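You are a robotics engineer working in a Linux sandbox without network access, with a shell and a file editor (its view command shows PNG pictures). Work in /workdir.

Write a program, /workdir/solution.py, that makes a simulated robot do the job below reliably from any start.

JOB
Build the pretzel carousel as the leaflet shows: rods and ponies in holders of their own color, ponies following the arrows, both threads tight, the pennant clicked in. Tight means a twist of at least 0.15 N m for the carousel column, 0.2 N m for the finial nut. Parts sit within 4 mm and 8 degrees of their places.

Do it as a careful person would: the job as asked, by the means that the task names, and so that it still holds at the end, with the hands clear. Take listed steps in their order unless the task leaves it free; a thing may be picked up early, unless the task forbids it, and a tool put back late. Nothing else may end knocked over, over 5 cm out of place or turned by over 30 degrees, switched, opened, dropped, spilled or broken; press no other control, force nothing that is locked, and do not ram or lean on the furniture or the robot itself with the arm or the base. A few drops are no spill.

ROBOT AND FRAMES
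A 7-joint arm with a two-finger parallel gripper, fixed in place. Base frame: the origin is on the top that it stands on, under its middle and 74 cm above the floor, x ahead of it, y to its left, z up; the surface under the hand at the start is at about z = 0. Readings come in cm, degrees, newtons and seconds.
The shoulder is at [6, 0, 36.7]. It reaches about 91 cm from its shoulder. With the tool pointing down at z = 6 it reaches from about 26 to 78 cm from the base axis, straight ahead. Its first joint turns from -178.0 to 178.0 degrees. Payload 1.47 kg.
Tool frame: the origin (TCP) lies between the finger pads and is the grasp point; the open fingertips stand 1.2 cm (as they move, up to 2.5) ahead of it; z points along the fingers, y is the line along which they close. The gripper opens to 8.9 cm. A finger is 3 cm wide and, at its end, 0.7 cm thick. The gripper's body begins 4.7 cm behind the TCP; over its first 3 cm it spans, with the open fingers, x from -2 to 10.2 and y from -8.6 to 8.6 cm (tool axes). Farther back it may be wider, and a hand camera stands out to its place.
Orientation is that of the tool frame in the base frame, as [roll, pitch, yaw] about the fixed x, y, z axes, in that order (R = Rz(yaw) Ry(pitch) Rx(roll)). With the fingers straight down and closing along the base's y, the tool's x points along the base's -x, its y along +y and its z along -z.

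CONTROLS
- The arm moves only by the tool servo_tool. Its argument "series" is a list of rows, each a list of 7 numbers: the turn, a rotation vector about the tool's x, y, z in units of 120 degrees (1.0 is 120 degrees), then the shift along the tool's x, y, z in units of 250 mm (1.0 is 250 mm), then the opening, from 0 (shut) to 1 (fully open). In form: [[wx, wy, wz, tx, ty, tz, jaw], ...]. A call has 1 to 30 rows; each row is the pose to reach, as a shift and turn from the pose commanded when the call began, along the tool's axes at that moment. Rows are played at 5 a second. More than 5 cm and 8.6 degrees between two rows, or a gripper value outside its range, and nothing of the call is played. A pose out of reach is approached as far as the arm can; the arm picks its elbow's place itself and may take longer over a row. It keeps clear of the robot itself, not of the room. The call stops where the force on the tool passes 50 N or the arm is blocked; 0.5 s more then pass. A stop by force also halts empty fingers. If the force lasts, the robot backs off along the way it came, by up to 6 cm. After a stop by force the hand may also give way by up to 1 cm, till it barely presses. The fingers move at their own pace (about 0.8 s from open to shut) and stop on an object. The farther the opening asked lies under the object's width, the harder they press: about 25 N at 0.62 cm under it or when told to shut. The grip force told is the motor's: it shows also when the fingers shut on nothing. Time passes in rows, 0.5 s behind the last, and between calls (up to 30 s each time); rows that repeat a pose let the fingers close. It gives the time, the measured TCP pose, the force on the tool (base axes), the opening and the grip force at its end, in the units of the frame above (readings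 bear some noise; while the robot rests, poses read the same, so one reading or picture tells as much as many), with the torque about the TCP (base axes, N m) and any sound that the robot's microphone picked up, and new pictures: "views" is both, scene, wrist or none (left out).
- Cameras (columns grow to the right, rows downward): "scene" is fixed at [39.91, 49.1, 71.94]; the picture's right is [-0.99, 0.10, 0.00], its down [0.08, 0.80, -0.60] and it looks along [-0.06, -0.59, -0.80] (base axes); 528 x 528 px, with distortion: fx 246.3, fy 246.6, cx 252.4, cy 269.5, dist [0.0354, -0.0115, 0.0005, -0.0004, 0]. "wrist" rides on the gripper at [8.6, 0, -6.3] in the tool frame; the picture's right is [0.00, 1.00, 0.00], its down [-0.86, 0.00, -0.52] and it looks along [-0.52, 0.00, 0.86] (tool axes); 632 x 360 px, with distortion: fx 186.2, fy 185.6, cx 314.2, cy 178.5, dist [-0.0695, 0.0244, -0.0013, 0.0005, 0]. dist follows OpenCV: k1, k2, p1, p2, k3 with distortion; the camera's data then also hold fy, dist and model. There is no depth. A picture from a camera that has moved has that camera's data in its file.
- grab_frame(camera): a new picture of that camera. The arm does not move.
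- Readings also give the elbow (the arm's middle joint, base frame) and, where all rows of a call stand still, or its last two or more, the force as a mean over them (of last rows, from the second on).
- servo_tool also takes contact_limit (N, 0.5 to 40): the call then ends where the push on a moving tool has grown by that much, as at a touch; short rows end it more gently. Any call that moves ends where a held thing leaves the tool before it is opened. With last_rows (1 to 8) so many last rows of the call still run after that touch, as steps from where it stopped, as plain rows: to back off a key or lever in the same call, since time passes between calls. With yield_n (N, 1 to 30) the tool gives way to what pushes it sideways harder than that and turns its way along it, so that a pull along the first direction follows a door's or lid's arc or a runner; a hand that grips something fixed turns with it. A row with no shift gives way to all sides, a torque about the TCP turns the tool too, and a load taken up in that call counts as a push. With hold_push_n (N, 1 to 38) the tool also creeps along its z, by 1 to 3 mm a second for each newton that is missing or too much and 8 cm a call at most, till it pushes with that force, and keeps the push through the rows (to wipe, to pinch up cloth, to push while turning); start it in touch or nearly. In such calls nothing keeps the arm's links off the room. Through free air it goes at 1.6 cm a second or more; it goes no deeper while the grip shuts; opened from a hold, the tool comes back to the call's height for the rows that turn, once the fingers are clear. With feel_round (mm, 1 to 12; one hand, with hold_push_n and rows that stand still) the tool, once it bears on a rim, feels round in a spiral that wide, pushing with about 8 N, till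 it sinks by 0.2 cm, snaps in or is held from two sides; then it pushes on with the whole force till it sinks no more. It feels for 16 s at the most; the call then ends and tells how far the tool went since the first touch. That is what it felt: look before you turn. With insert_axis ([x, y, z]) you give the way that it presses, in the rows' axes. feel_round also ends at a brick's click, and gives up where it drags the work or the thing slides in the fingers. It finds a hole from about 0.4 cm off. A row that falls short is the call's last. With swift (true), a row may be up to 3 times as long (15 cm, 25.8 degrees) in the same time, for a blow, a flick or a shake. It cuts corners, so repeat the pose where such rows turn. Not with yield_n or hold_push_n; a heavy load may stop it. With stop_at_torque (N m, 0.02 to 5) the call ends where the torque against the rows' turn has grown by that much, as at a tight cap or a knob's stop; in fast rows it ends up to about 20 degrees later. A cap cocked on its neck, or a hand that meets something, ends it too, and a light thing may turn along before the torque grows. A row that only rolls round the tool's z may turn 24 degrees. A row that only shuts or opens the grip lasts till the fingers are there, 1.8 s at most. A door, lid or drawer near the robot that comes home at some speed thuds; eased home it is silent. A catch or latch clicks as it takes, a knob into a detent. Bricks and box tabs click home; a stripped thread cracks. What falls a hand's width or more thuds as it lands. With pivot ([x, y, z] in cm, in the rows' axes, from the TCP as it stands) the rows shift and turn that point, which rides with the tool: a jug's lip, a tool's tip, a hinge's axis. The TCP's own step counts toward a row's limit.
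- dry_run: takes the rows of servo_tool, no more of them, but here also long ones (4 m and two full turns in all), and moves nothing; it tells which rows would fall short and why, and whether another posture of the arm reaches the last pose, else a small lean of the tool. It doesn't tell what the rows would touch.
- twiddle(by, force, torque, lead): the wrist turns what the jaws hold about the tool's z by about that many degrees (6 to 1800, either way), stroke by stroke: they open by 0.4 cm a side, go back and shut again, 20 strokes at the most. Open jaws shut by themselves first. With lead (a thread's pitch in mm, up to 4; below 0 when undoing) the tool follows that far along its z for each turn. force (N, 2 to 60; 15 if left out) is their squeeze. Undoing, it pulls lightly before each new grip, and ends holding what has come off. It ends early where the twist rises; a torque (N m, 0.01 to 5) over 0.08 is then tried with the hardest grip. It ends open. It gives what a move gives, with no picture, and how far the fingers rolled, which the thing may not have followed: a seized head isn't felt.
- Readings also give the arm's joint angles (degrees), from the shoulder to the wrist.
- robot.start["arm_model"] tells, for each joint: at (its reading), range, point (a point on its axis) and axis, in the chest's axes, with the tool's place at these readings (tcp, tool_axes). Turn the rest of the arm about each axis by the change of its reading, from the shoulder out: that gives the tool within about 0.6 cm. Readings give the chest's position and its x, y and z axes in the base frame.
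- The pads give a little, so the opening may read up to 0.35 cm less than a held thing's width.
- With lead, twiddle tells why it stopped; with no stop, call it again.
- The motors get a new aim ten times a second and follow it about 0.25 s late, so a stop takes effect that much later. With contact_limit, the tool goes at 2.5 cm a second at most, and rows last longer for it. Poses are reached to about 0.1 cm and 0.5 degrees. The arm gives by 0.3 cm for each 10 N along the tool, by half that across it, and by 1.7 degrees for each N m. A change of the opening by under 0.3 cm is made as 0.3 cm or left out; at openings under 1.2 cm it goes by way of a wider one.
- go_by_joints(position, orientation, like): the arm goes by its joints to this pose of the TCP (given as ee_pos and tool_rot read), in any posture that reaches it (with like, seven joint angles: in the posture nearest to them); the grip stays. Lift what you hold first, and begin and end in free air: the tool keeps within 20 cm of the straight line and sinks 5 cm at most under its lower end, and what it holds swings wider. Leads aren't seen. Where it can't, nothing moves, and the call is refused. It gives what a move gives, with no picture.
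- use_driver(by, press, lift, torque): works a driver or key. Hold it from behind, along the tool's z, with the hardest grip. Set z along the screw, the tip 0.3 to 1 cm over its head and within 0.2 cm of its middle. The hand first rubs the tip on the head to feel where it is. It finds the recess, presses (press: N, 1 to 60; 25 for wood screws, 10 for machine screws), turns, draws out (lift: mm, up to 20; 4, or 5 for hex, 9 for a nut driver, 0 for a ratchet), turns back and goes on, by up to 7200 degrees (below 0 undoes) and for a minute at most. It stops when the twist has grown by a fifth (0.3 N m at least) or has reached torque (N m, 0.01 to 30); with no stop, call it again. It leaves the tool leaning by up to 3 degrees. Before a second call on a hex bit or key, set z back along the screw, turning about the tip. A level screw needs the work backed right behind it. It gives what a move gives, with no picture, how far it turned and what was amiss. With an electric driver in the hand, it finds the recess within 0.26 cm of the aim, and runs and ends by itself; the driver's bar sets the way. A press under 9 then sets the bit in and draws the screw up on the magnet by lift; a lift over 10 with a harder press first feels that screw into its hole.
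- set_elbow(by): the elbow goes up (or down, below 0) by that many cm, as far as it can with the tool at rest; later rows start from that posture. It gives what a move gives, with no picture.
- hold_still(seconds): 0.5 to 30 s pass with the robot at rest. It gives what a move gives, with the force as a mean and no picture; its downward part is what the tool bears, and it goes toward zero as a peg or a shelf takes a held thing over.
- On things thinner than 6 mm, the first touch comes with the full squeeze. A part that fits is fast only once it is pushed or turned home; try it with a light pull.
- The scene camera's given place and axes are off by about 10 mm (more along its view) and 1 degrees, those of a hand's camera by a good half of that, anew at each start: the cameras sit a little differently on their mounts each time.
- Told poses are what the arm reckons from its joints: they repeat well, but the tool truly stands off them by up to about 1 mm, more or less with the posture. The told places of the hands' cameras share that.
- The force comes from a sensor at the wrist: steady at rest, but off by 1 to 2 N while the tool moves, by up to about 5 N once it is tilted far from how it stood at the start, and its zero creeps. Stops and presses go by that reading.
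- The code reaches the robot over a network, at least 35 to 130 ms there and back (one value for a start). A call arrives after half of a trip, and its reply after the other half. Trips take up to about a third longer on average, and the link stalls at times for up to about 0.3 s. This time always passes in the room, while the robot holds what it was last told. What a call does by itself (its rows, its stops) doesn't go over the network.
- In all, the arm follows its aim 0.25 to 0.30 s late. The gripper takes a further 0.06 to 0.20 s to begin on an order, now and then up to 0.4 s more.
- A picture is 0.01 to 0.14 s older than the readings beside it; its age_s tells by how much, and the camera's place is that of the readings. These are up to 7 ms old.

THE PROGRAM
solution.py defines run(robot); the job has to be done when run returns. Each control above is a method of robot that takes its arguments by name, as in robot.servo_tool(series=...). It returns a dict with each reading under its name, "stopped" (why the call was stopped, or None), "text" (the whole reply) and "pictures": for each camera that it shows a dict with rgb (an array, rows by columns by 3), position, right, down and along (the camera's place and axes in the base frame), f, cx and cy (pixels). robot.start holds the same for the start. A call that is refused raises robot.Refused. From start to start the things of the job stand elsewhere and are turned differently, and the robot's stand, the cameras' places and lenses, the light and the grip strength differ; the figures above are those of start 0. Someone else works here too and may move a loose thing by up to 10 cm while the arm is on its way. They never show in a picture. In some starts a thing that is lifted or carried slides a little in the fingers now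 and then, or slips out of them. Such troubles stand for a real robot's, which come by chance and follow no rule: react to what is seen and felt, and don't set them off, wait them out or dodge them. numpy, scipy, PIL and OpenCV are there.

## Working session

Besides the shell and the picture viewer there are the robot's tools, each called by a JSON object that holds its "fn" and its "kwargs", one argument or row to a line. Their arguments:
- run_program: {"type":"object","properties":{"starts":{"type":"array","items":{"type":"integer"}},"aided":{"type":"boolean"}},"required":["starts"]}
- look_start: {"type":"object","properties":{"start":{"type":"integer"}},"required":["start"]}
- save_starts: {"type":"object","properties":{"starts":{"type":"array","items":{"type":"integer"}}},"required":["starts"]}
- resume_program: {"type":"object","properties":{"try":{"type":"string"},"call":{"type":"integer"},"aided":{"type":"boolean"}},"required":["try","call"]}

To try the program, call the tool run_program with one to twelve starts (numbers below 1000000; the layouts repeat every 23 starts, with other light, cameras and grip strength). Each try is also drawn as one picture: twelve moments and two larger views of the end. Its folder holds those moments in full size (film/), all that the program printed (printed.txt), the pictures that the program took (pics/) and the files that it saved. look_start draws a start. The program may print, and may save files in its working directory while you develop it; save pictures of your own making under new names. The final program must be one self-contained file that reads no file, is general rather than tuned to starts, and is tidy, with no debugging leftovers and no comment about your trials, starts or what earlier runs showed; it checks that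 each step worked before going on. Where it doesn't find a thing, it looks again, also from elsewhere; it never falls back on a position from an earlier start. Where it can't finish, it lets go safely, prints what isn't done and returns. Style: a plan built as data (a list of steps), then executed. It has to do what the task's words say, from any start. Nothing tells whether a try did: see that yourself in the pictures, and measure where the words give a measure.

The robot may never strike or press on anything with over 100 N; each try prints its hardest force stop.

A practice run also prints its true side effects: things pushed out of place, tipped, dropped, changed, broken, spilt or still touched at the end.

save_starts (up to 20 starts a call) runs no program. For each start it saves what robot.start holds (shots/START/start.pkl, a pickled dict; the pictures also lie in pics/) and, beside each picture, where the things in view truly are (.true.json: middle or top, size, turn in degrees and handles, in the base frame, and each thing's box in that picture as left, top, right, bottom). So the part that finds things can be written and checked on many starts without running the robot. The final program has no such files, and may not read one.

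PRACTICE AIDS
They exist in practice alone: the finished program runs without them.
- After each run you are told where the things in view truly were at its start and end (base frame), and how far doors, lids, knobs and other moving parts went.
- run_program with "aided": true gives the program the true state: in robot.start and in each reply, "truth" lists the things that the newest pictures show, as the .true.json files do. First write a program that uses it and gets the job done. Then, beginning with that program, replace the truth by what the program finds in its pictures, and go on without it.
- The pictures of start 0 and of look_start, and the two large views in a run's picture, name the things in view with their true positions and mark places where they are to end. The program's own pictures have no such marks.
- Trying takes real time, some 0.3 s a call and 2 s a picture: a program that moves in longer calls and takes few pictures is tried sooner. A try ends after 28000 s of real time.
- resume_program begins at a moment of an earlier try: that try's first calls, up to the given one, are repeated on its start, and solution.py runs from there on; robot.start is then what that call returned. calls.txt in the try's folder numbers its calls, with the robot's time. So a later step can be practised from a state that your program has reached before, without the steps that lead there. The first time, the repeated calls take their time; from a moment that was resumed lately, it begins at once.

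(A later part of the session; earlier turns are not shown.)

```bash
cd /workdir; cat src/f_shapes.py src/g_fit.py
```

```text
# ---------------------------------------------------------------- the kit's shapes (cm, z up from each part's foot)

ROUND = tuple(range(0, 360, 15))
LEANS = (-45, -30, -15, 0, 15, 30, 45)
EDGEWISE = frame(R=rot("x", 90))

# 'swivel' is the yaw by which the shutting fingers turn the thing.
Grip = collections.namedtuple("Grip", "pose width opening cost swivel", defaults=(0.0, 0.0))
Rest = collections.namedtuple("Rest", "pose grips")


def pinches(point, width, sides, leans=LEANS, best=0, cost=0.0, short=0.0):
    """Grips round a vertical through the point, with the fingers' lowest corner at the point's height."""
    grips = []
    for side, lean in itertools.product(sides, leans):
        corner = 1.2 * np.clip(lean / 35, -1, 1)
        offset = polar(short * np.sign(lean), side, (1.5 - abs(corner)) * abs(math.sin(math.radians(lean))))
        pose = hand_pose(point + offset, side, lean) @ frame((-corner, 0, -tip_reach(width)))
        grips.append(Grip(pose, width, round(width + 1.2, 1), cost + (abs(lean - best) / 30) ** 2))
    return grips


def rest(grips, pose=np.eye(4)):
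    """A way to lie on the table; the grips are given as it lies there."""
    return Rest(pose, [grip._replace(pose=inv(pose) @ grip.pose) for grip in grips])


def on_its_side(height, tilt=90.0):
    return frame((0, 0, height), rot("y", tilt))


class Shape:
    """solids give the outline, blocks the bulk, spots the colours; turns are the yaws that leave it the same."""

    def __init__(self, solids, blocks, spots, turns=(0,), rests=None):
        self.solids, self.blocks, self.turns = solids, blocks, turns
        self.spots = [(colour, np.array(P, float)) for colour, P in spots]
        self.rests = rests or {"upright": rest([])}
        self.balls = blocks.balls()


def stack(*tiers):
    return sum((cylinder(*tier) for tier in tiers), Blocks())


def on_axis(*heights):
    return [(0, 0, z) for z in heights]


BASE_TOP = 2.6
SLOTS = [flat(0, 0, 60 * k) @ flat(7.44, 0, 90, BASE_TOP) for k in range(6)]
CUPS = [flat(0, 0, 60 * k + 30) @ flat(4.01, 0, 0, BASE_TOP) for k in range(6)]
ARROWS = [flat(0, 0, 60 * k + 30) @ flat(7.85, 0, 90, BASE_TOP) for k in range(6)]
SLOT_RIM = [(x, y, 1.2) for x in (-0.9, 0, 0.9) for y in (-0.55, 0.55)]
CUP_RIM = ring(0.9, 1.6, 6)

BASE = Shape(
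    [Lathe([(9.2, 0), (9.2, BASE_TOP), (0, BASE_TOP)], pitch=0.8)]
    + [Prism(outline, 0, 1.2, T) for T in SLOTS for outline in (rectangle(1.41, 0.75), rectangle(1.05, 0.39)[::-1])]
    + [Lathe([(1.075, 0), (1.075, 1.62), (0.8, 1.62), (0.55, 0)], T) for T in CUPS],
    stack((9.2, 0, BASE_TOP), (0.4, BASE_TOP, 3.9))
    + sum((box(-1.41, 1.41, -0.75, 0.75, 0, 1.2, T) for T in SLOTS), Blocks())
    + sum((cylinder(1.075, 0, 1.62, T) for T in CUPS), Blocks()),
    [("brown", np.r_[ring(1.8, BASE_TOP, 6), ring(6.3, BASE_TOP, 6, 30), ring(8.5, BASE_TOP, 12, 15)]),
     ("paint", np.concatenate([apply(T, SLOT_RIM[::5]) for T in SLOTS])),
     ("candy", np.concatenate([apply(T, CUP_RIM[::3]) for T in CUPS]))],
    turns=range(0, 360, 60),
    rests={"upright": rest(pinches((0, 0, 2.8), 0.8, ROUND))})

COLUMN = Shape(
    [Lathe([(0, 0), (1.47, 0), (1.47, 1.6), (1.12, 1.6), (1.12, 7.8), (0.8, 7.8), (0.8, 14), (0.39, 14),
            (0.39, 17.1), (0, 17.1)])],
    stack((1.47, 0, 1.6), (1.12, 1.6, 7.8), (0.8, 7.8, 14), (0.39, 14, 17.1)),
    [("brass", [(0, y, 0.8) for y in (-0.8, 0, 0.8)]), ("candy", [(0, y, z) for y in (-0.6, 0.6) for z in (2.5, 4, 5.5, 7)]),
     ("white", on_axis(9, 10.5, 12, 13.3))],
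    turns=ROUND,
    rests={"lying": rest([grip for along, width, cost in ((6, 2.2, 0), (3.6, 2.2, 1), (9.5, 1.6, 2))
                          for grip in pinches((along, 0, 0.25), width, (0, 180), cost=cost)], on_its_side(1.47, 93)),
           "upright": rest(pinches((0, 0, 11.3), 1.6, ROUND) + pinches((0, 0, 5.2), 2.2, ROUND, (-45, 45), cost=0.5))})

GUIDE_HOLES = ring(4, 0, 6, 30)

GUIDE = Shape(
    [Lathe([(0.85, 0), (5.5, 0), (5.5, 0.5), (1.39, 0.5), (1.39, 2), (0.85, 2), (0.85, 0)])]
    + [Lathe([(2, 0.5), (0.95, 0.5), (0.95, 0), (2, 0)], frame(p)) for p in GUIDE_HOLES],
    stack((5.5, 0, 0.5), (1.39, 0.5, 2)),
    [("brass", np.r_[ring(2.2, 0.5, 6), ring(4.4, 0.5, 6), ring(4.9, 0.5, 12, 15)]), ("table", GUIDE_HOLES)],
    turns=range(0, 360, 60),
    rests={"upright": rest(pinches((0, 0, 0.7), 2.7, ROUND, (-45, -36, -25, 25, 36, 45), best=-10))})

ROD = Shape(
    [Lathe([(0, 0), (0.55, 0), (0.55, 3.0), (0.72, 3.3), (0.72, 11.7)], pitch=0.5),
     Lathe([polar(0.72, a)[:2] + (0, 11.68) for a in (-15, 10, 30, 50, 70, 90)], pitch=0.15)],
    stack((0.55, 0, 3.2), (0.72, 3.2, 11.85), (0.45, 11.85, 12.25)),
    [("own", on_axis(4.5, 6.5, 8.5, 10, 11.5))],
    turns=ROUND,
    rests={"upright": rest(pinches((0, 0, 10.3), 1.35, ROUND, best=8)),
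           "lying": rest(pinches((10.5, 0, 0.15), 1.35, (0, 180)), on_its_side(0.72))})

PONY_PROFILE = [
    (-2.3, 3.15), (-2.1, 3.7), (-1.87, 3.65), (-1.88, 2.9), (-2.17, 2.2), (-2.2, 1.55), (-1.87, 1.55), (-1.75, 2.2),
    (-1.15, 2.85), (1.1, 2.85), (1.42, 2.15), (1.32, 1.55), (1.6, 1.55), (1.85, 2.15), (1.62, 2.85), (2.15, 2.85),
    (2.45, 2.35), (2.65, 2.4), (2.45, 3.1), (1.72, 3.55), (1.8, 4.7), (2.3, 4.5), (2.6, 4.6), (2.6, 4.85), (1.9, 5.7),
    (1.8, 6.05), (1.5, 5.75), (0.95, 5.45), (0.35, 4.45), (-0.8, 4.33), (-1.3, 4.35), (-1.6, 4.15), (-2.15, 4.2),
    (-2.6, 3.7), (-2.65, 2.85)]

PONY = Shape(
    [Prism(PONY_PROFILE, -0.4, 0.4, EDGEWISE, faces=(1, -1))],
    box(-1.0, 1.0, -0.35, 0.35, 0, 1.1) + box(-0.35, 0.35, -0.35, 0.35, 1.1, 2.85) + box(-2.6, 2.6, -0.4, 0.4, 2.85, 4.2)
    + box(0.8, 2.3, -0.4, 0.4, 4.2, 5.6) + cylinder(0.2, 4.2, 6.0),
    [("own", [(-1.4, 0, 3.6), (0.8, 0, 3.5), (1.25, 0, 4.2), (1.5, 0, 5.1)])],
    rests={"upright": rest(pinches((0, 0, 1.9), 5.3, (90, 270), LEANS + (-38, -22, 22, 38))
                           + pinches((0, 0, 1.9), 5.3, (90, 270), (-45, -38, 30, 38), cost=2.0, short=0.6)
                           + pinches((-0.2, 0, 2.9), 0.8, (0, 180), cost=1.0)),
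           "on its left": rest(pinches((0, 3.3, 0.12), 5.3, (90, 270)), frame((0, 0, 0.4), rot("x", -90))),
           "on its right": rest(pinches((0, -3.3, 0.12), 5.3, (90, 270)), frame((0, 0, 0.4), rot("x", 90)))})

CANOPY = Shape(
    [Lathe([(9.1, 0), (9.2, 0), (9.2, 1.6), (4.8, 3.9), (1.28, 4.6), (1.28, 5.8), (0.45, 5.8), (0.45, 4.6)], pitch=0.4)],
    stack((9.2, 0, 1.6), (8.2, 1.6, 2.5), (6.5, 2.5, 3.4), (4.8, 3.4, 4.1), (2.6, 4.1, 4.55), (1.28, 4.55, 5.8)),
    [("candy", np.r_[ring(3.2, 4.2, 7), ring(6, 3.3, 11)]), ("candy", ring(8.3, 2.1, 17)), ("pink", ring(7, 2.8, 21)),
     ("brass", ring(0.8, 5.8, 4))],
    turns=ROUND,
    rests={"upright": rest(pinches((0, 0, 4.72), 2.55, ROUND, best=-10))})

NUT = Shape(
    [Lathe([(0, 0), (1.38, 0), (1.38, 1.37), (0.8, 1.75), (0.8, 2.7), (0.46, 2.7), (0.3, 2.4)], pitch=0.2)],
    stack((1.38, 0, 1.4), (0.8, 1.4, 2.7)),
    [("brass", ring(0.85, 1.2, 6))],
    turns=ROUND,
    rests={"upright": rest(pinches((0, 0, 0.2), 2.7, ROUND))})

PENNANT = Shape(
    [Lathe([(0, 0), (0.3, 0), (0.3, 4.5), (0, 4.5)], pitch=0.2),
     Prism([(0.3, 2.2), (3.6, 3.2), (0.3, 4.25)], -0.05, 0.05, EDGEWISE, 0.2, (1, -1))],
    cylinder(0.3, 0, 4.5) + box(0.3, 1.8, -0.05, 0.05, 2.5, 3.95) + box(1.8, 3.2, -0.05, 0.05, 2.9, 3.55),
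    [("green", [(1.0, 0, 3.2), (1.8, 0, 3.2)])],
    rests={"upright": rest([grip._replace(opening=opening, swivel=swivel)
                            for swivel, opening in ((0, 2.2), (35, 3.4), (-35, 3.4), (55, 4.6), (-55, 4.6))
                            for grip in pinches((0, 0, 2.0), 0.6, (swivel, swivel + 180), cost=abs(swivel) / 12)])})

PENNANT_PUSHES = [grip._replace(opening=0) for grip in pinches((0, 0, 4.9), 0, ROUND, (-15, 0, 15))]

SOCKETS = [flat(0, 7.6 - 3.8 * k, 0, 1.2) for k in range(6)]
PENNANT_SOCKET = flat(0, 11.8, 0, 1.27)
PENNANT_SAG = frame(R=rot("y", 7))

RACK = Shape(
    [Prism([(-2.4, -13.25), (2.4, -13.25), (2.4, 13.75), (-2.4, 13.75)], 0, 1.2, pitch=0.6, faces=(1, -1))],
    box(-2.4, 2.4, -13.25, 13.75, 0, 1.2) + cylinder(0.7, 1.2, 2.3, flat(0, 11.8))
    + sum((cylinder(1.05, 0, 1.8, T) for T in SOCKETS), Blocks()),
    [("wood", [(x, y, 1.2) for x in (-1.7, 1.7) for y in np.linspace(-12.3, 12.8, 9)]),
     ("wood", [(-1.3, 12.8, 1.2), (0, 13.1, 1.2), (1.3, 12.8, 1.2)])])

STALLS = [flat(x, y, 0, 1.0) for x in (-4.3, 4.3) for y in (-6, 0, 6)]

TRAY = Shape(
    [Prism(rectangle(7.8, 8.5), 0, 1.0, pitch=0.6, faces=(1, -1))],
    box(-7.8, 7.8, -8.5, 8.5, 0, 1.0) + sum((box(-1.45, 1.45, -0.8, 0.8, 0, 1.1, T) for T in STALLS), Blocks()),
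    [("wood", [(x, y, 1) for x in (-7, -3.5, 0, 3.5, 7) for y in (-7.7, -3, 3, 7.7)])],
    turns=(0, 180))

PEG_BLOCK = Shape(
    [Prism(rectangle(3.2, 3.2), 0, 1.2, faces=(1, -1))],
    box(-3.2, 3.2, -3.2, 3.2, 0, 1.2) + cylinder(0.4, 1.2, 2.4),
    [("wood", [(x, y, 1.2) for x in (-2.4, 0, 2.4) for y in (-2.4, 0, 2.4) if x or y])],
    turns=range(0, 360, 90))

SHEET = frame(R=rot("x", 61))

LEAFLET = Shape(
    [Prism([(-21, 0), (21, 0), (21, 30.4), (-21, 30.4)], -0.1, 0, SHEET, 1.5, (1, -1))],
    box(-21, 21, 0, 30.4, -0.6, 0, SHEET) + box(-21, 21, 1, 19.3, 0, 0.5) + box(-14, 14, 0, 24, -8, 0, SHEET),
    [("white", apply(SHEET, [(x, y, 0) for x in np.linspace(-20, 20, 9) for y in rows])) for rows in ((1.2,), (9, 18, 28))]
    + [("white", apply(SHEET, [(x, y, 0) for y in (1.2, 4, 7)])) for x in (-20, 20)]
    + [("table", [(x, -1.2, 0) for x in np.linspace(-20, 20, 9)]), ("inside", [(-12, 15, 0), (12, 15, 0)])])


# ---------------------------------------------------------------- things and where they sit

# A place for a thing: 'turns' are the yaws that fit as well, 'lift' is how far above it the thing is free,
# 'depth' how far it goes in below the last rim that could hold it up, 'spins' whether the hand turns round there,
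# 'guide' a loose plate that it passes on the way in.
Seat = collections.namedtuple("Seat", "host pose turns lift depth spins rest guide",
                              defaults=(ROUND, 1.0, 1.2, False, "upright", None))


class Thing:
    """Something on the table. Its pose is kept relative to its host, so it follows whatever it stands in."""

    def __init__(self, name, shape, colour=None, berths=()):
        self.name, self.shape, self.colour, self.berths = name, shape, colour, berths
        self.host, self.local, self.seat, self.guests, self.marks = None, np.eye(4), None, [], []
        self.rest = next(iter(shape.rests))

    def __str__(self):
        return f"{self.colour} {self.name}" if self.colour else self.name

    @property
    def T(self):
        return self.host.T @ self.local if self.host else self.local

    @property
    def held(self):
        return self.host.held if isinstance(self.host, Thing) else self.host is not None

    def put(self, local, host=None, rest="upright", seat=None):
        if self.host:
            self.host.guests.remove(self)
        if host:
            host.guests.append(self)
        self.host, self.local, self.rest, self.seat = host, local, rest, seat
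        return self

    def settle(self, seat, turn=0.0):
        return self.put(seat.pose @ flat(0, 0, turn), seat.host, seat.rest, seat)

    def root(self):
        return self.host.root() if isinstance(self.host, Thing) else self

    def family(self):
        return [self] + [member for guest in self.guests for member in guest.family()]

    def blocks(self):
        return self.shape.blocks.moved(self.T)


def bulk(things):
    return sum((thing.blocks() for thing in things), Blocks())


def seat_pose(seat, turn=0.0):
    return (seat.host.T if seat.host else np.eye(4)) @ seat.pose @ flat(0, 0, turn)


class Scene:
    """The table and the things on it, as last seen."""

    def __init__(self, table):
        self.table, self.things, self.explored = table, [], False

    def others(self, things=()):
        return [thing for thing in self.things if thing not in things and not thing.held]

    def obstacles(self, without=()):
        return self.table.room + self.table.top + (bulk(self.others(without)) if self.explored else self.table.unexplored)

    def spots(self, thing, shoulder, rest="upright"):
        """Seats on the bare table: roomy ones at a handy distance from the arm first."""
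        P = apply(self.table.T, grid(*(np.arange(-h, h, 2.0) for h in self.table.half)).reshape(-1, 3))
        balls = moved_balls(thing.shape.rests[rest].pose, thing.shape.balls)
        middle = (balls.min(axis=0) + balls.max(axis=0))[:2] / 2
        size = (np.linalg.norm(balls[:, :2] - middle, axis=1) + balls[:, 3]).max()
        blocks = self.table.room + bulk(self.others(thing.family()))
        foot, waist, head = (blocks.nearest(P + z * UP) for z in (1, 8, 20))
        foot = np.minimum(foot, waist) - size
        cost = (((np.linalg.norm((P - shoulder)[:, :2], axis=1) - 44) / 12) ** 2 + 4 * np.maximum(0, 1 - head / 26)
                + 1.5 * np.maximum(0, 1 - foot / 8) + np.linalg.norm(P - thing.T[:3, 3], axis=1) / 50)
        cost[(foot < 1.5) | (self.table.inset(P) < size + 3)] = np.inf
        while np.isfinite(cost.min()):
            p = P[np.argmin(cost)]
            cost[np.linalg.norm(P - p, axis=1) < 8] = np.inf
            if rest == "upright":
                yield Seat(None, flat(*p[:2], yaw_of(thing.T)))
                continue
            for yaw in heading(p - shoulder) + np.array([70, -70]):
                yield Seat(None, flat(*p[:2], yaw) @ flat(*-middle) @ thing.shape.rests[rest].pose, (0,), rest=rest)


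# ---------------------------------------------------------------- fitting outlines to pictures

def seen_outline(things, view, hiders):
    """Points on the things' outlines that the view should show, their pixels and the outline's normals there."""
    rows = []
    for thing in things:
        for solid in thing.shape.solids:
            W = thing.T @ solid.T
            r = solid.outline(apply(inv(W), view.eye))
            rows.append(np.c_[apply(W, r[:, :3]), r[:, 3:6] @ W[:3, :3].T, r[:, 6:] @ W[:3, :3].T])
    rows = np.concatenate(rows)
    rows = rows[view.inside(view.project(rows[:, :3]), 5)]
    for blocks, grow in ((bulk(things), -0.06), (hiders, 0.1), (view.gripper if things[0].held else view.hand, 0.15)):
        rows = rows[~blocks.hides(view.eye, rows[:, :3], grow)]
    P, along = rows[:, :3], rows[:, 3:6] / np.linalg.norm(rows[:, 3:6], axis=1, keepdims=True)
    uv = view.project(P)
    tangent = view.project(P + 0.01 * along) - uv
    normal = tangent[:, ::-1] * (-1, 1) / (np.linalg.norm(tangent, axis=1, keepdims=True) + 1e-12)
    outward = ((view.project(P + 0.01 * rows[:, 6:]) - uv) * normal).sum(axis=1, keepdims=True)
    return P, uv, normal * np.sign(outward)


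def edge_offsets(view, uv, normal, radius):
    """Pixels along each normal to the nearest clear edge, or nan. A wide search heeds only where the table begins."""
    steps = np.arange(-radius - 1, radius + 1.01, 0.25)
    line = sample(view.likeness("table") if radius > 6 else view.smooth, uv[:, None] + normal[:, None] * steps[:, None])
    change, steps = line[:, 8:] - line[:, :-8], steps[4:-4]
    contrast = 50 * change if radius > 6 else np.linalg.norm(change, axis=2)
    peaks = np.zeros(contrast.shape, bool)
    peaks[:, 2:-2] = (contrast[:, 2:-2] >= contrast[:, 1:-3]) & (contrast[:, 2:-2] > contrast[:, 3:-1])
    k = np.clip(np.argmax(peaks * contrast * np.exp(-0.5 * (steps / radius) ** 2), axis=1), 2, len(steps) - 3)
    i = np.arange(len(k))
    a, b, c = contrast[i, k - 2], contrast[i, k], contrast[i, k + 2]
    offset = steps[k] + 0.5 * np.clip(0.5 * (a - c) / np.minimum(a - 2 * b + c, -1e-6), -1, 1)
    return np.where(peaks[i, k] & (b > 14), offset, np.nan)


class Fit:
    """A thing whose pose is to be fitted: 'spread' tells how far it may be off along and about the axes of 'about'."""

    def __init__(self, thing, scene, spread, about=None):
        self.thing, self.spread = thing, np.maximum(spread, 1e-4)
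        self.members = [member for member in thing.family() if norm((member.T - thing.T)[:2, 3]) < 0.5]
        self.hiders = STAND + bulk(scene.others(self.members))
        self.about = frame(thing.T[:3, 3]) if about is None else about
        self.before = thing.T
        self.count, self.match = 0, 0.0

    def set(self, x):
        T = self.about @ twist(x) @ inv(self.about) @ self.before
        self.thing.local = inv(self.thing.host.T) @ T if self.thing.host else T


def slopes(T, P, pull):
    """Change of the pixel offsets with a shift (cm) and a turn (degrees) in the frame T."""
    pull = pull @ T[:3, :3]
    return np.c_[pull, np.cross(apply(inv(T), P), pull) * math.pi / 180]


def adjust(fits, views, radii=(5, 3, 2, 1.5), mount=None):
    """Moves the things till their outlines lie on the pictures' edges; with 'mount' also the camera on its bracket."""
    spread = np.concatenate([fit.spread for fit in fits] + [np.full(6, 1e-4 if mount is None else 0.7)])
    x = np.zeros(len(spread))
    for radius in radii:
        A, b, owner = [], [], []
        for (k, fit), view in itertools.product(enumerate(fits), views):
            P, uv, normal = seen_outline(fit.members, view, fit.hiders)
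            pull = np.stack([((view.project(P + 0.01 * e) - uv) * normal).sum(axis=1) * 100 for e in np.eye(3)], axis=1)
            J = np.zeros((len(P), len(x)))
            J[:, 6 * k:6 * k + 6], J[:, -6:] = slopes(fit.about @ twist(x[6 * k:6 * k + 6]), P, pull), -slopes(view.T, P, pull)
            A.append(J)
            b.append(edge_offsets(view, uv, normal, radius))
            owner.append(np.full(len(P), k))
        A, b, owner = np.concatenate(A), np.concatenate(b), np.concatenate(owner)
        found, b, step = np.isfinite(b), np.nan_to_num(b), np.zeros(len(x))
        for scale in np.maximum(0.35, 0.6 * radius * 0.7 ** np.arange(10)):
            weight = 2 * found / (1 + ((b - A @ step) / scale / 1.5) ** 2) ** 2
            step = np.linalg.solve((A.T * weight) @ A + np.diag(spread ** -2), (A.T * weight) @ b - x / spread ** 2)
        close = found & (np.abs(b - A @ step) < 0.8)
        x += step
        for k, fit in enumerate(fits):
            fit.set(x[6 * k:6 * k + 6])
            fit.count = int((owner == k).sum())
            fit.match = close[owner == k].sum() / max(fit.count, 1)
        for view in views if mount is not None else ():
            view.T = view.told @ mount @ twist(x[-6:])
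    return None if mount is None else mount @ twist(x[-6:])
```

```bash
cd /workdir; cat src/h_search.py src/i_motion.py src/j_arm.py src/k_mover.py
```

```text
# ---------------------------------------------------------------- finding things by their colours

CELL = 0.5
BORDER = 70


def colour_spots(things):
    """The things' coloured points that show from above, in groups of one colour (base frame)."""
    spots = collections.defaultdict(list)
    for thing in things:
        cover = bulk(other for other in things if other is not thing)
        for k, (colour, P) in enumerate(thing.shape.spots + thing.marks):
            P = apply(thing.T, P)
            shown = ~cover.hides(thing.T[:3, 3] + 500 * UP, P + 0.3 * UP)
            if shown.any() and colour != "green":
                spots[thing.colour if colour == "own" else colour, thing.name, k].append(P[shown])
    return [(key[0], np.concatenate(P)) for key, P in spots.items()]


def tones_at(P, views, hiders):
    """The tones of those points that the views show."""
    seen = []
    for view in views:
        uv = view.project(P)
        seen.append(sample(view.tone, uv[view.inside(uv) & ~(hiders + view.hand).hides(view.eye, P, 0.1)]))
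    return np.concatenate(seen)


def agreement(colour, P, views, hiders):
    """Mean likeness of points to a colour; the less the views show of them, the nearer to a half."""
    likeness = likenesses(tones_at(P, views, hiders))[colour]
    return (likeness.sum() + 0.25) / (len(likeness) + 0.5)


class Chart:
    """What several views show over the table, as layers of colour at any height."""

    def __init__(self, table, views, hiders):
        self.table, self.views = table, views
        self.places = apply(table.T, grid(*(np.arange(-h, h, CELL) for h in table.half)))
        self.layers = {("inside", 0): np.pad(np.ones(self.places.shape[:2], np.float32), BORDER)}
        self.clear = []
        for view in views:
            rows, columns = view.rgb.shape[:2]
            rays = view.rays(grid(np.arange(2, columns, 4), np.arange(2, rows, 4))[..., :2])
            ends = view.eye + rays * (view.eye[2] / np.maximum(-rays[:, 2:], 0.2))
            hidden = (view.hand + hiders).hides(view.eye, ends, 0.4).reshape(-1, len(range(2, rows, 4))).T
            self.clear.append(cv2.resize(1 - hidden.astype(np.float32), (columns, rows)))

    def layer(self, colour, z):
        if (colour, z) not in self.layers:
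            total, weight = 0.02, 0.1
            for view, clear in zip(self.views, self.clear):
                uv = view.project(self.places + z * UP)
                shown = view.inside(uv) * sample(clear, uv)
                total, weight = total + shown * sample(view.likeness(colour), uv), weight + shown
            self.layers[colour, z] = np.pad((total / weight).astype(np.float32), BORDER, constant_values=0.2)
        return self.layers[colour, z]

    def scores(self, spots, yaw):
        """How well the spots, turned by yaw, fit with their origin at each place on the table."""
        rows, columns = self.places.shape[:2]
        score = 1.0
        for colour, P, floor in spots:
            total = np.zeros((rows, columns), np.float32)
            for (i, j, _), z in zip(np.round(P @ rot("z", yaw).T / CELL).astype(int) + BORDER, np.round(P[:, 2] * 2) / 2):
                total += self.layer(colour, z)[i:i + rows, j:j + columns]
            score = score * (floor + (1.03 - floor) * total / len(P))
        return score ** (1 / len(spots))

    def search(self, thing, rest, taken, near=None):
        """The best (score, pose) for a thing that lies that way off the taken blocks, and any rival turned about."""
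        before, thing.local = thing.local, thing.shape.rests[rest].pose
        spots, blocks = [(colour, P, 0.03) for colour, P in colour_spots(thing.family())], thing.blocks()
        thing.local = before
        around = grid(np.arange(-23, 23, 0.4), np.arange(-23, 23, 0.4)).reshape(-1, 3)
        around = around[np.abs(np.minimum(blocks.nearest(around + 0.4 * UP), blocks.nearest(around + 1.2 * UP)) - 1.2) < 0.2]
        spots.append(("table", around[np.argsort(np.arctan2(around[:, 1], around[:, 0]))][::max(1, len(around) // 28)], 0.28))
        allowed = taken.nearest(self.places.reshape(-1, 3) + 0.8 * UP).reshape(self.places.shape[:2]) > 0.3
        if near is not None:
            allowed &= np.linalg.norm((self.places - near)[..., :2], axis=-1) < 18
        period = 360 if rest != "upright" or thing.marks or thing.guests else 360 / len(thing.shape.turns)
        count = math.ceil(math.radians(period) * max(np.abs(P[:, :2]).max() for _, P, _ in spots) / 0.8)
        found = []
        for yaw in np.arange(count) * period / count:
            score = self.scores(spots, yaw) * allowed
            k = np.unravel_index(np.argmax(score), score.shape)
            found.append((score[k], flat(*self.places[k][:2], yaw_of(self.table.T) + yaw) @ thing.shape.rests[rest].pose))
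        found.sort(key=lambda result: -result[0])
        rivals = [result for result in found if result[0] > 0.75 * found[0][0] and turn_between(result[1], found[0][1]) > 100]
        return found[:1] + rivals[:1]


# ---------------------------------------------------------------- postures and routes

BRANCHES = [(0, 0), (30, 0), (-30, 0), (60, 0), (-60, 0), (85, 0), (-85, 0), (30, 1), (-30, 1), (60, 1), (-60, 1)]
LEAST_SLACK = np.array([8, 8, 8, 3.5, 10, 12, 12])
WRIST_BEND = 145.0
ARM_MARGIN = 2.5
TRAVEL_MARGIN = 2.2


def padded(balls, margin):
    return balls + (0, 0, 0, margin)


def hand_balls(width, load=np.zeros((0, 4))):
    return np.r_[finger_balls(width), palm_balls(width), load]


class Motion:
    """Finds postures and routes that keep the arm, and the balls that ride on its tool, off given blocks."""

    def __init__(self, start):
        self.kin = Kinematics(start)
        self.kin.limits[5, 1] = min(self.kin.limits[5, 1], WRIST_BEND)

    def within_limits(self, Q):
        return (self.kin.slack(Q) > LEAST_SLACK).all(axis=-1)

    def strain(self, Q):
        """Cost of postures: near a limit or a singularity the arm is apt to swing its elbow."""
        tight = np.maximum(0, 1 - self.kin.slack(Q) / (3 * LEAST_SLACK)).sum(axis=-1)
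        return (2.5 * tight + np.abs(Q[..., 2]) / 45 + 1.2 * (np.abs(Q[..., 4]) > 100)
                + 1.5 * np.maximum(0, 1 - np.abs(Q[..., 5]) / 20) + 2 * np.maximum(0, 1 - Q[..., 3] / 40))

    def postures(self, goals):
        """For each goal, its postures as (strain, joints), the easiest first."""
        found = [[] for _ in goals]
        for roll, flip in BRANCHES if len(goals) else ():
            Q, ok = self.kin.solve(goals, roll, flip)
            strain = self.strain(Q)
            for k in np.flatnonzero(ok & self.within_limits(Q)):
                found[k].append((strain[k], Q[k]))
        return [sorted(options, key=lambda option: option[0]) for options in found]

    def spare(self, q, riders, blocks):
        """Room to spare in one posture; below 0 something is too near."""
        links = self.kin.links(q[None])[0]
        arm = arm_balls(links)
        riders = moved_balls(links[6] @ self.kin.tool, riders)
        trunk, outer = arm[ARM_LINKS <= 2], np.r_[arm[ARM_LINKS == 5], riders[::3]]
        own = (np.linalg.norm(trunk[:, None, :3] - outer[:, :3], axis=2) - trunk[:, 3:] - outer[:, 3]).min()
        return min(blocks.gap(padded(arm[ARM_LINKS > 0], ARM_MARGIN)), blocks.gap(riders), own - 1.0)

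    def swing(self, a, b):
        """Postures on the way from a to b, close enough to miss nothing between them."""
        n = math.ceil(np.abs(b - a) @ (0.8, 0.8, 0.5, 0.6, 0.35, 0.35, 0.15) / 1.5) + 1
        return np.linspace(a, b, n + 1)

    def route(self, a, b, riders, blocks):
        """Postures to pass on the way from a to b, b included; None where there is no way."""
        riders = padded(riders, TRAVEL_MARGIN - 0.4)
        floors = {0: min(0, self.spare(a, riders, blocks) - 0.2), 1: min(0, self.spare(b, riders, blocks) - 0.2)}
        nodes = np.array([a, b] + self.vias(a, b, riders, blocks))
        cost = np.linalg.norm((nodes[:, None] - nodes) * (1, 1, 0.6, 0.8, 0.6, 0.6, 0.4), axis=2) + 25
        free = set()
        for _ in range(150):
            _, before = dijkstra(cost, indices=1, return_predecessors=True)
            if before[0] < 0:
                return None
            path = [0]
            while path[-1] != 1:
                path.append(before[path[-1]])
            for i, j in zip(path, path[1:]):
                if (i, j) not in free:
                    Q = self.swing(nodes[i], nodes[j])
                    floor = np.linspace(floors.get(i, 0), floors.get(j, 0), len(Q))
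                    order = np.random.default_rng(0).permutation(len(Q))
                    if any(self.spare(Q[k], riders, blocks) < floor[k] for k in order):
                        cost[i, j] = cost[j, i] = np.inf
                        break
                    free.add((i, j))
            else:
                return list(nodes[path[1:]])
        return None

    def vias(self, a, b, riders, blocks):
        """Free postures that a route may use: both ends raised or drawn in, and some scattered between them."""
        seeds, goals = [], []
        for q in (a, b, (a + b) / 2):
            T = self.kin.forward(q)[0]
            out = (T[:3, 3] - self.kin.shoulder) * (1, 1, 0)
            for rise, pull in itertools.product((6, 13, 22, 32), (0, 0.6)):
                seeds.append(q)
                goals.append(shifted(T, rise * UP + pull * (42 / norm(out) - 1) * out))
        Q, ok = self.kin.refine(seeds, np.array(goals), 25)
        Q = Q[ok]
        if len(Q):
            rng = np.random.default_rng(1)
            mixes = np.where(rng.random((60, 7)) < 0.5, Q[rng.integers(len(Q), size=60)], Q[rng.integers(len(Q), size=60)])
            Q = np.r_[Q, mixes + rng.normal(0, 12, (60, 7))]
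        return [q for q in Q[(self.kin.slack(Q) > 3).all(axis=1)] if self.spare(q, riders, blocks) > 0.3]

    def legs(self, a, b):
        """The swing from a to b, cut into legs over which the tool stays near a straight line."""
        P = self.kin.forward(np.linspace(a, b, 9))[:, :3, 3]
        astray = np.linalg.norm(P - np.linspace(P[0], P[-1], 9), axis=1).max()
        if astray < 14 and P[:, 2].min() > min(P[0, 2], P[-1, 2]) - 3:
            return [b]
        return self.legs(a, (a + b) / 2) + self.legs((a + b) / 2, b)

    def along(self, q, poses):
        """Postures that follow poses from q, as far as the arm can without a jump."""
        Q, ok = self.kin.refine(np.tile(q, (len(poses), 1)), np.array(poses), 25)
        ok &= self.within_limits(Q) & (np.abs(np.diff(np.r_[[q], Q], axis=0)).max(axis=1) < 14)
        return Q[:np.argmin(np.r_[ok, False])]


# ---------------------------------------------------------------- the arm

class Arm:
    """The robot's controls in terms of frames, with the latest readings. It is the host of what it holds."""

    def __init__(self, robot):
        self.robot, self.reading, self.guests, self.clicks = robot, robot.start, [], 0
        self.asked, self.asked_width = self.T, min(robot.start["gripper_width"], FULL_OPENING)

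    @property
    def T(self):
        return frame(self.reading["ee_pos"], Rotation.from_euler("xyz", self.reading["tool_rot"], degrees=True).as_matrix())

    @property
    def joints(self):
        return np.array(self.reading["joint angles"], float)

    @property
    def width(self):
        return self.reading["gripper_width"]

    def call(self, control, asked=None, **arguments):
        """Uses a control; 'asked' is the pose that it leaves commanded, where that is known."""
        try:
            self.reading = getattr(self.robot, control)(**arguments)
        except self.robot.Refused as refusal:
            raise Trouble(f"{control} was refused: {refusal}") from refusal
        followed = asked is not None and norm((asked - self.T)[:3, 3]) < 0.3 and turn_between(asked, self.T) < 1.5
        self.asked = asked if followed and not self.reading["stopped"] else self.T
        self.clicks += any(line.startswith("heard") and ("snap" in line or "click" in line)
                           for line in self.reading["text"].splitlines())
        return self.reading

    def play(self, rows, **options):
        """Plays rows of a shift (cm) and a turn (degrees) in the tool's frame; tells whether they ran to their end."""
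        series = [[*map(float, np.r_[row[3:] / 120, row[:3] / 25]), self.asked_width / FULL_OPENING] for row in rows]
        return not self.call("servo_tool", self.asked @ twist(rows[-1]), series=series, views="none", **options)["stopped"]

    def slide(self, goal, step=3.0, turn=6.0, **options):
        """Moves the tool straight to the goal; tells whether it got there without a stop."""
        for _ in range(6):
            way = untwist(inv(self.asked) @ goal)
            n = max(1, math.ceil(norm(way[:3]) / step), math.ceil(norm(way[3:]) / turn))
            rows = [way * k / n for k in range(1, min(n, 29) + 1)]
            if not self.play(rows + rows[-1:], **options):
                break
            if n <= 29:
                return True
        return False

    def set_jaws(self, width):
        self.asked_width = min(max(width, 0.0), FULL_OPENING)
        self.play([np.zeros(6)])

    def swing(self, goal, posture):
        self.call("go_by_joints", goal, position=goal[:3, 3].tolist(), like=posture.tolist(),
                  orientation=Rotation.from_matrix(goal[:3, :3]).as_euler("xyz", degrees=True).tolist())

    def picture(self, camera="wrist"):
        return self.robot.grab_frame(camera=camera)["pictures"][camera]


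# ---------------------------------------------------------------- travel

CRUISE = 15.0


def lowest(T, balls):
    return (apply(T, balls[:, :3])[:, 2] - balls[:, 3]).min()


class Mover:
    """Takes the hand and its load through free air, over all loose things where it can."""

    def __init__(self, arm, motion, scene):
        self.arm, self.motion, self.scene = arm, motion, scene

    def riders(self):
        loads = [moved_balls(load.local, load.shape.balls) for load in self.arm.guests]
        return np.concatenate([hand_balls(round(self.arm.width, 1))] + loads)

    def fits(self, posture):
        return self.motion.spare(posture, padded(self.riders(), TRAVEL_MARGIN), self.scene.obstacles()) > 0.3

    def go(self, goal, posture):
        """Tells whether there was a way."""
        here, riders, blocks = self.arm.joints, self.riders(), self.scene.obstacles()
        floor = box(-200, 200, -200, 200, -1, min(CRUISE, lowest(self.arm.T, riders), lowest(goal, riders)) - TRAVEL_MARGIN)
        route = self.motion.route(here, posture, riders, blocks + floor) or self.motion.route(here, posture, riders, blocks)
        if route is None:
            return False
        stops = [q for a, b in zip([here] + route, route) for q in self.motion.legs(a, b)]
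        for q in stops[:-1]:
            self.swing(q)
        self.swing(posture, goal)
        return True

    def swing(self, posture, goal=None, halvings=3):
        """Goes to a posture by the joints; where the robot refuses that, in two halves."""
        try:
            self.arm.swing(self.motion.kin.forward(posture)[0] if goal is None else goal, posture)
        except Trouble:
            if not halvings:
                raise
            self.swing((self.arm.joints + posture) / 2, None, halvings - 1)
            self.swing(posture, goal, halvings - 1)
        if self.arm.reading["stopped"]:
            raise Trouble(f"the arm was stopped on its way: {self.arm.reading['stopped']}")
```

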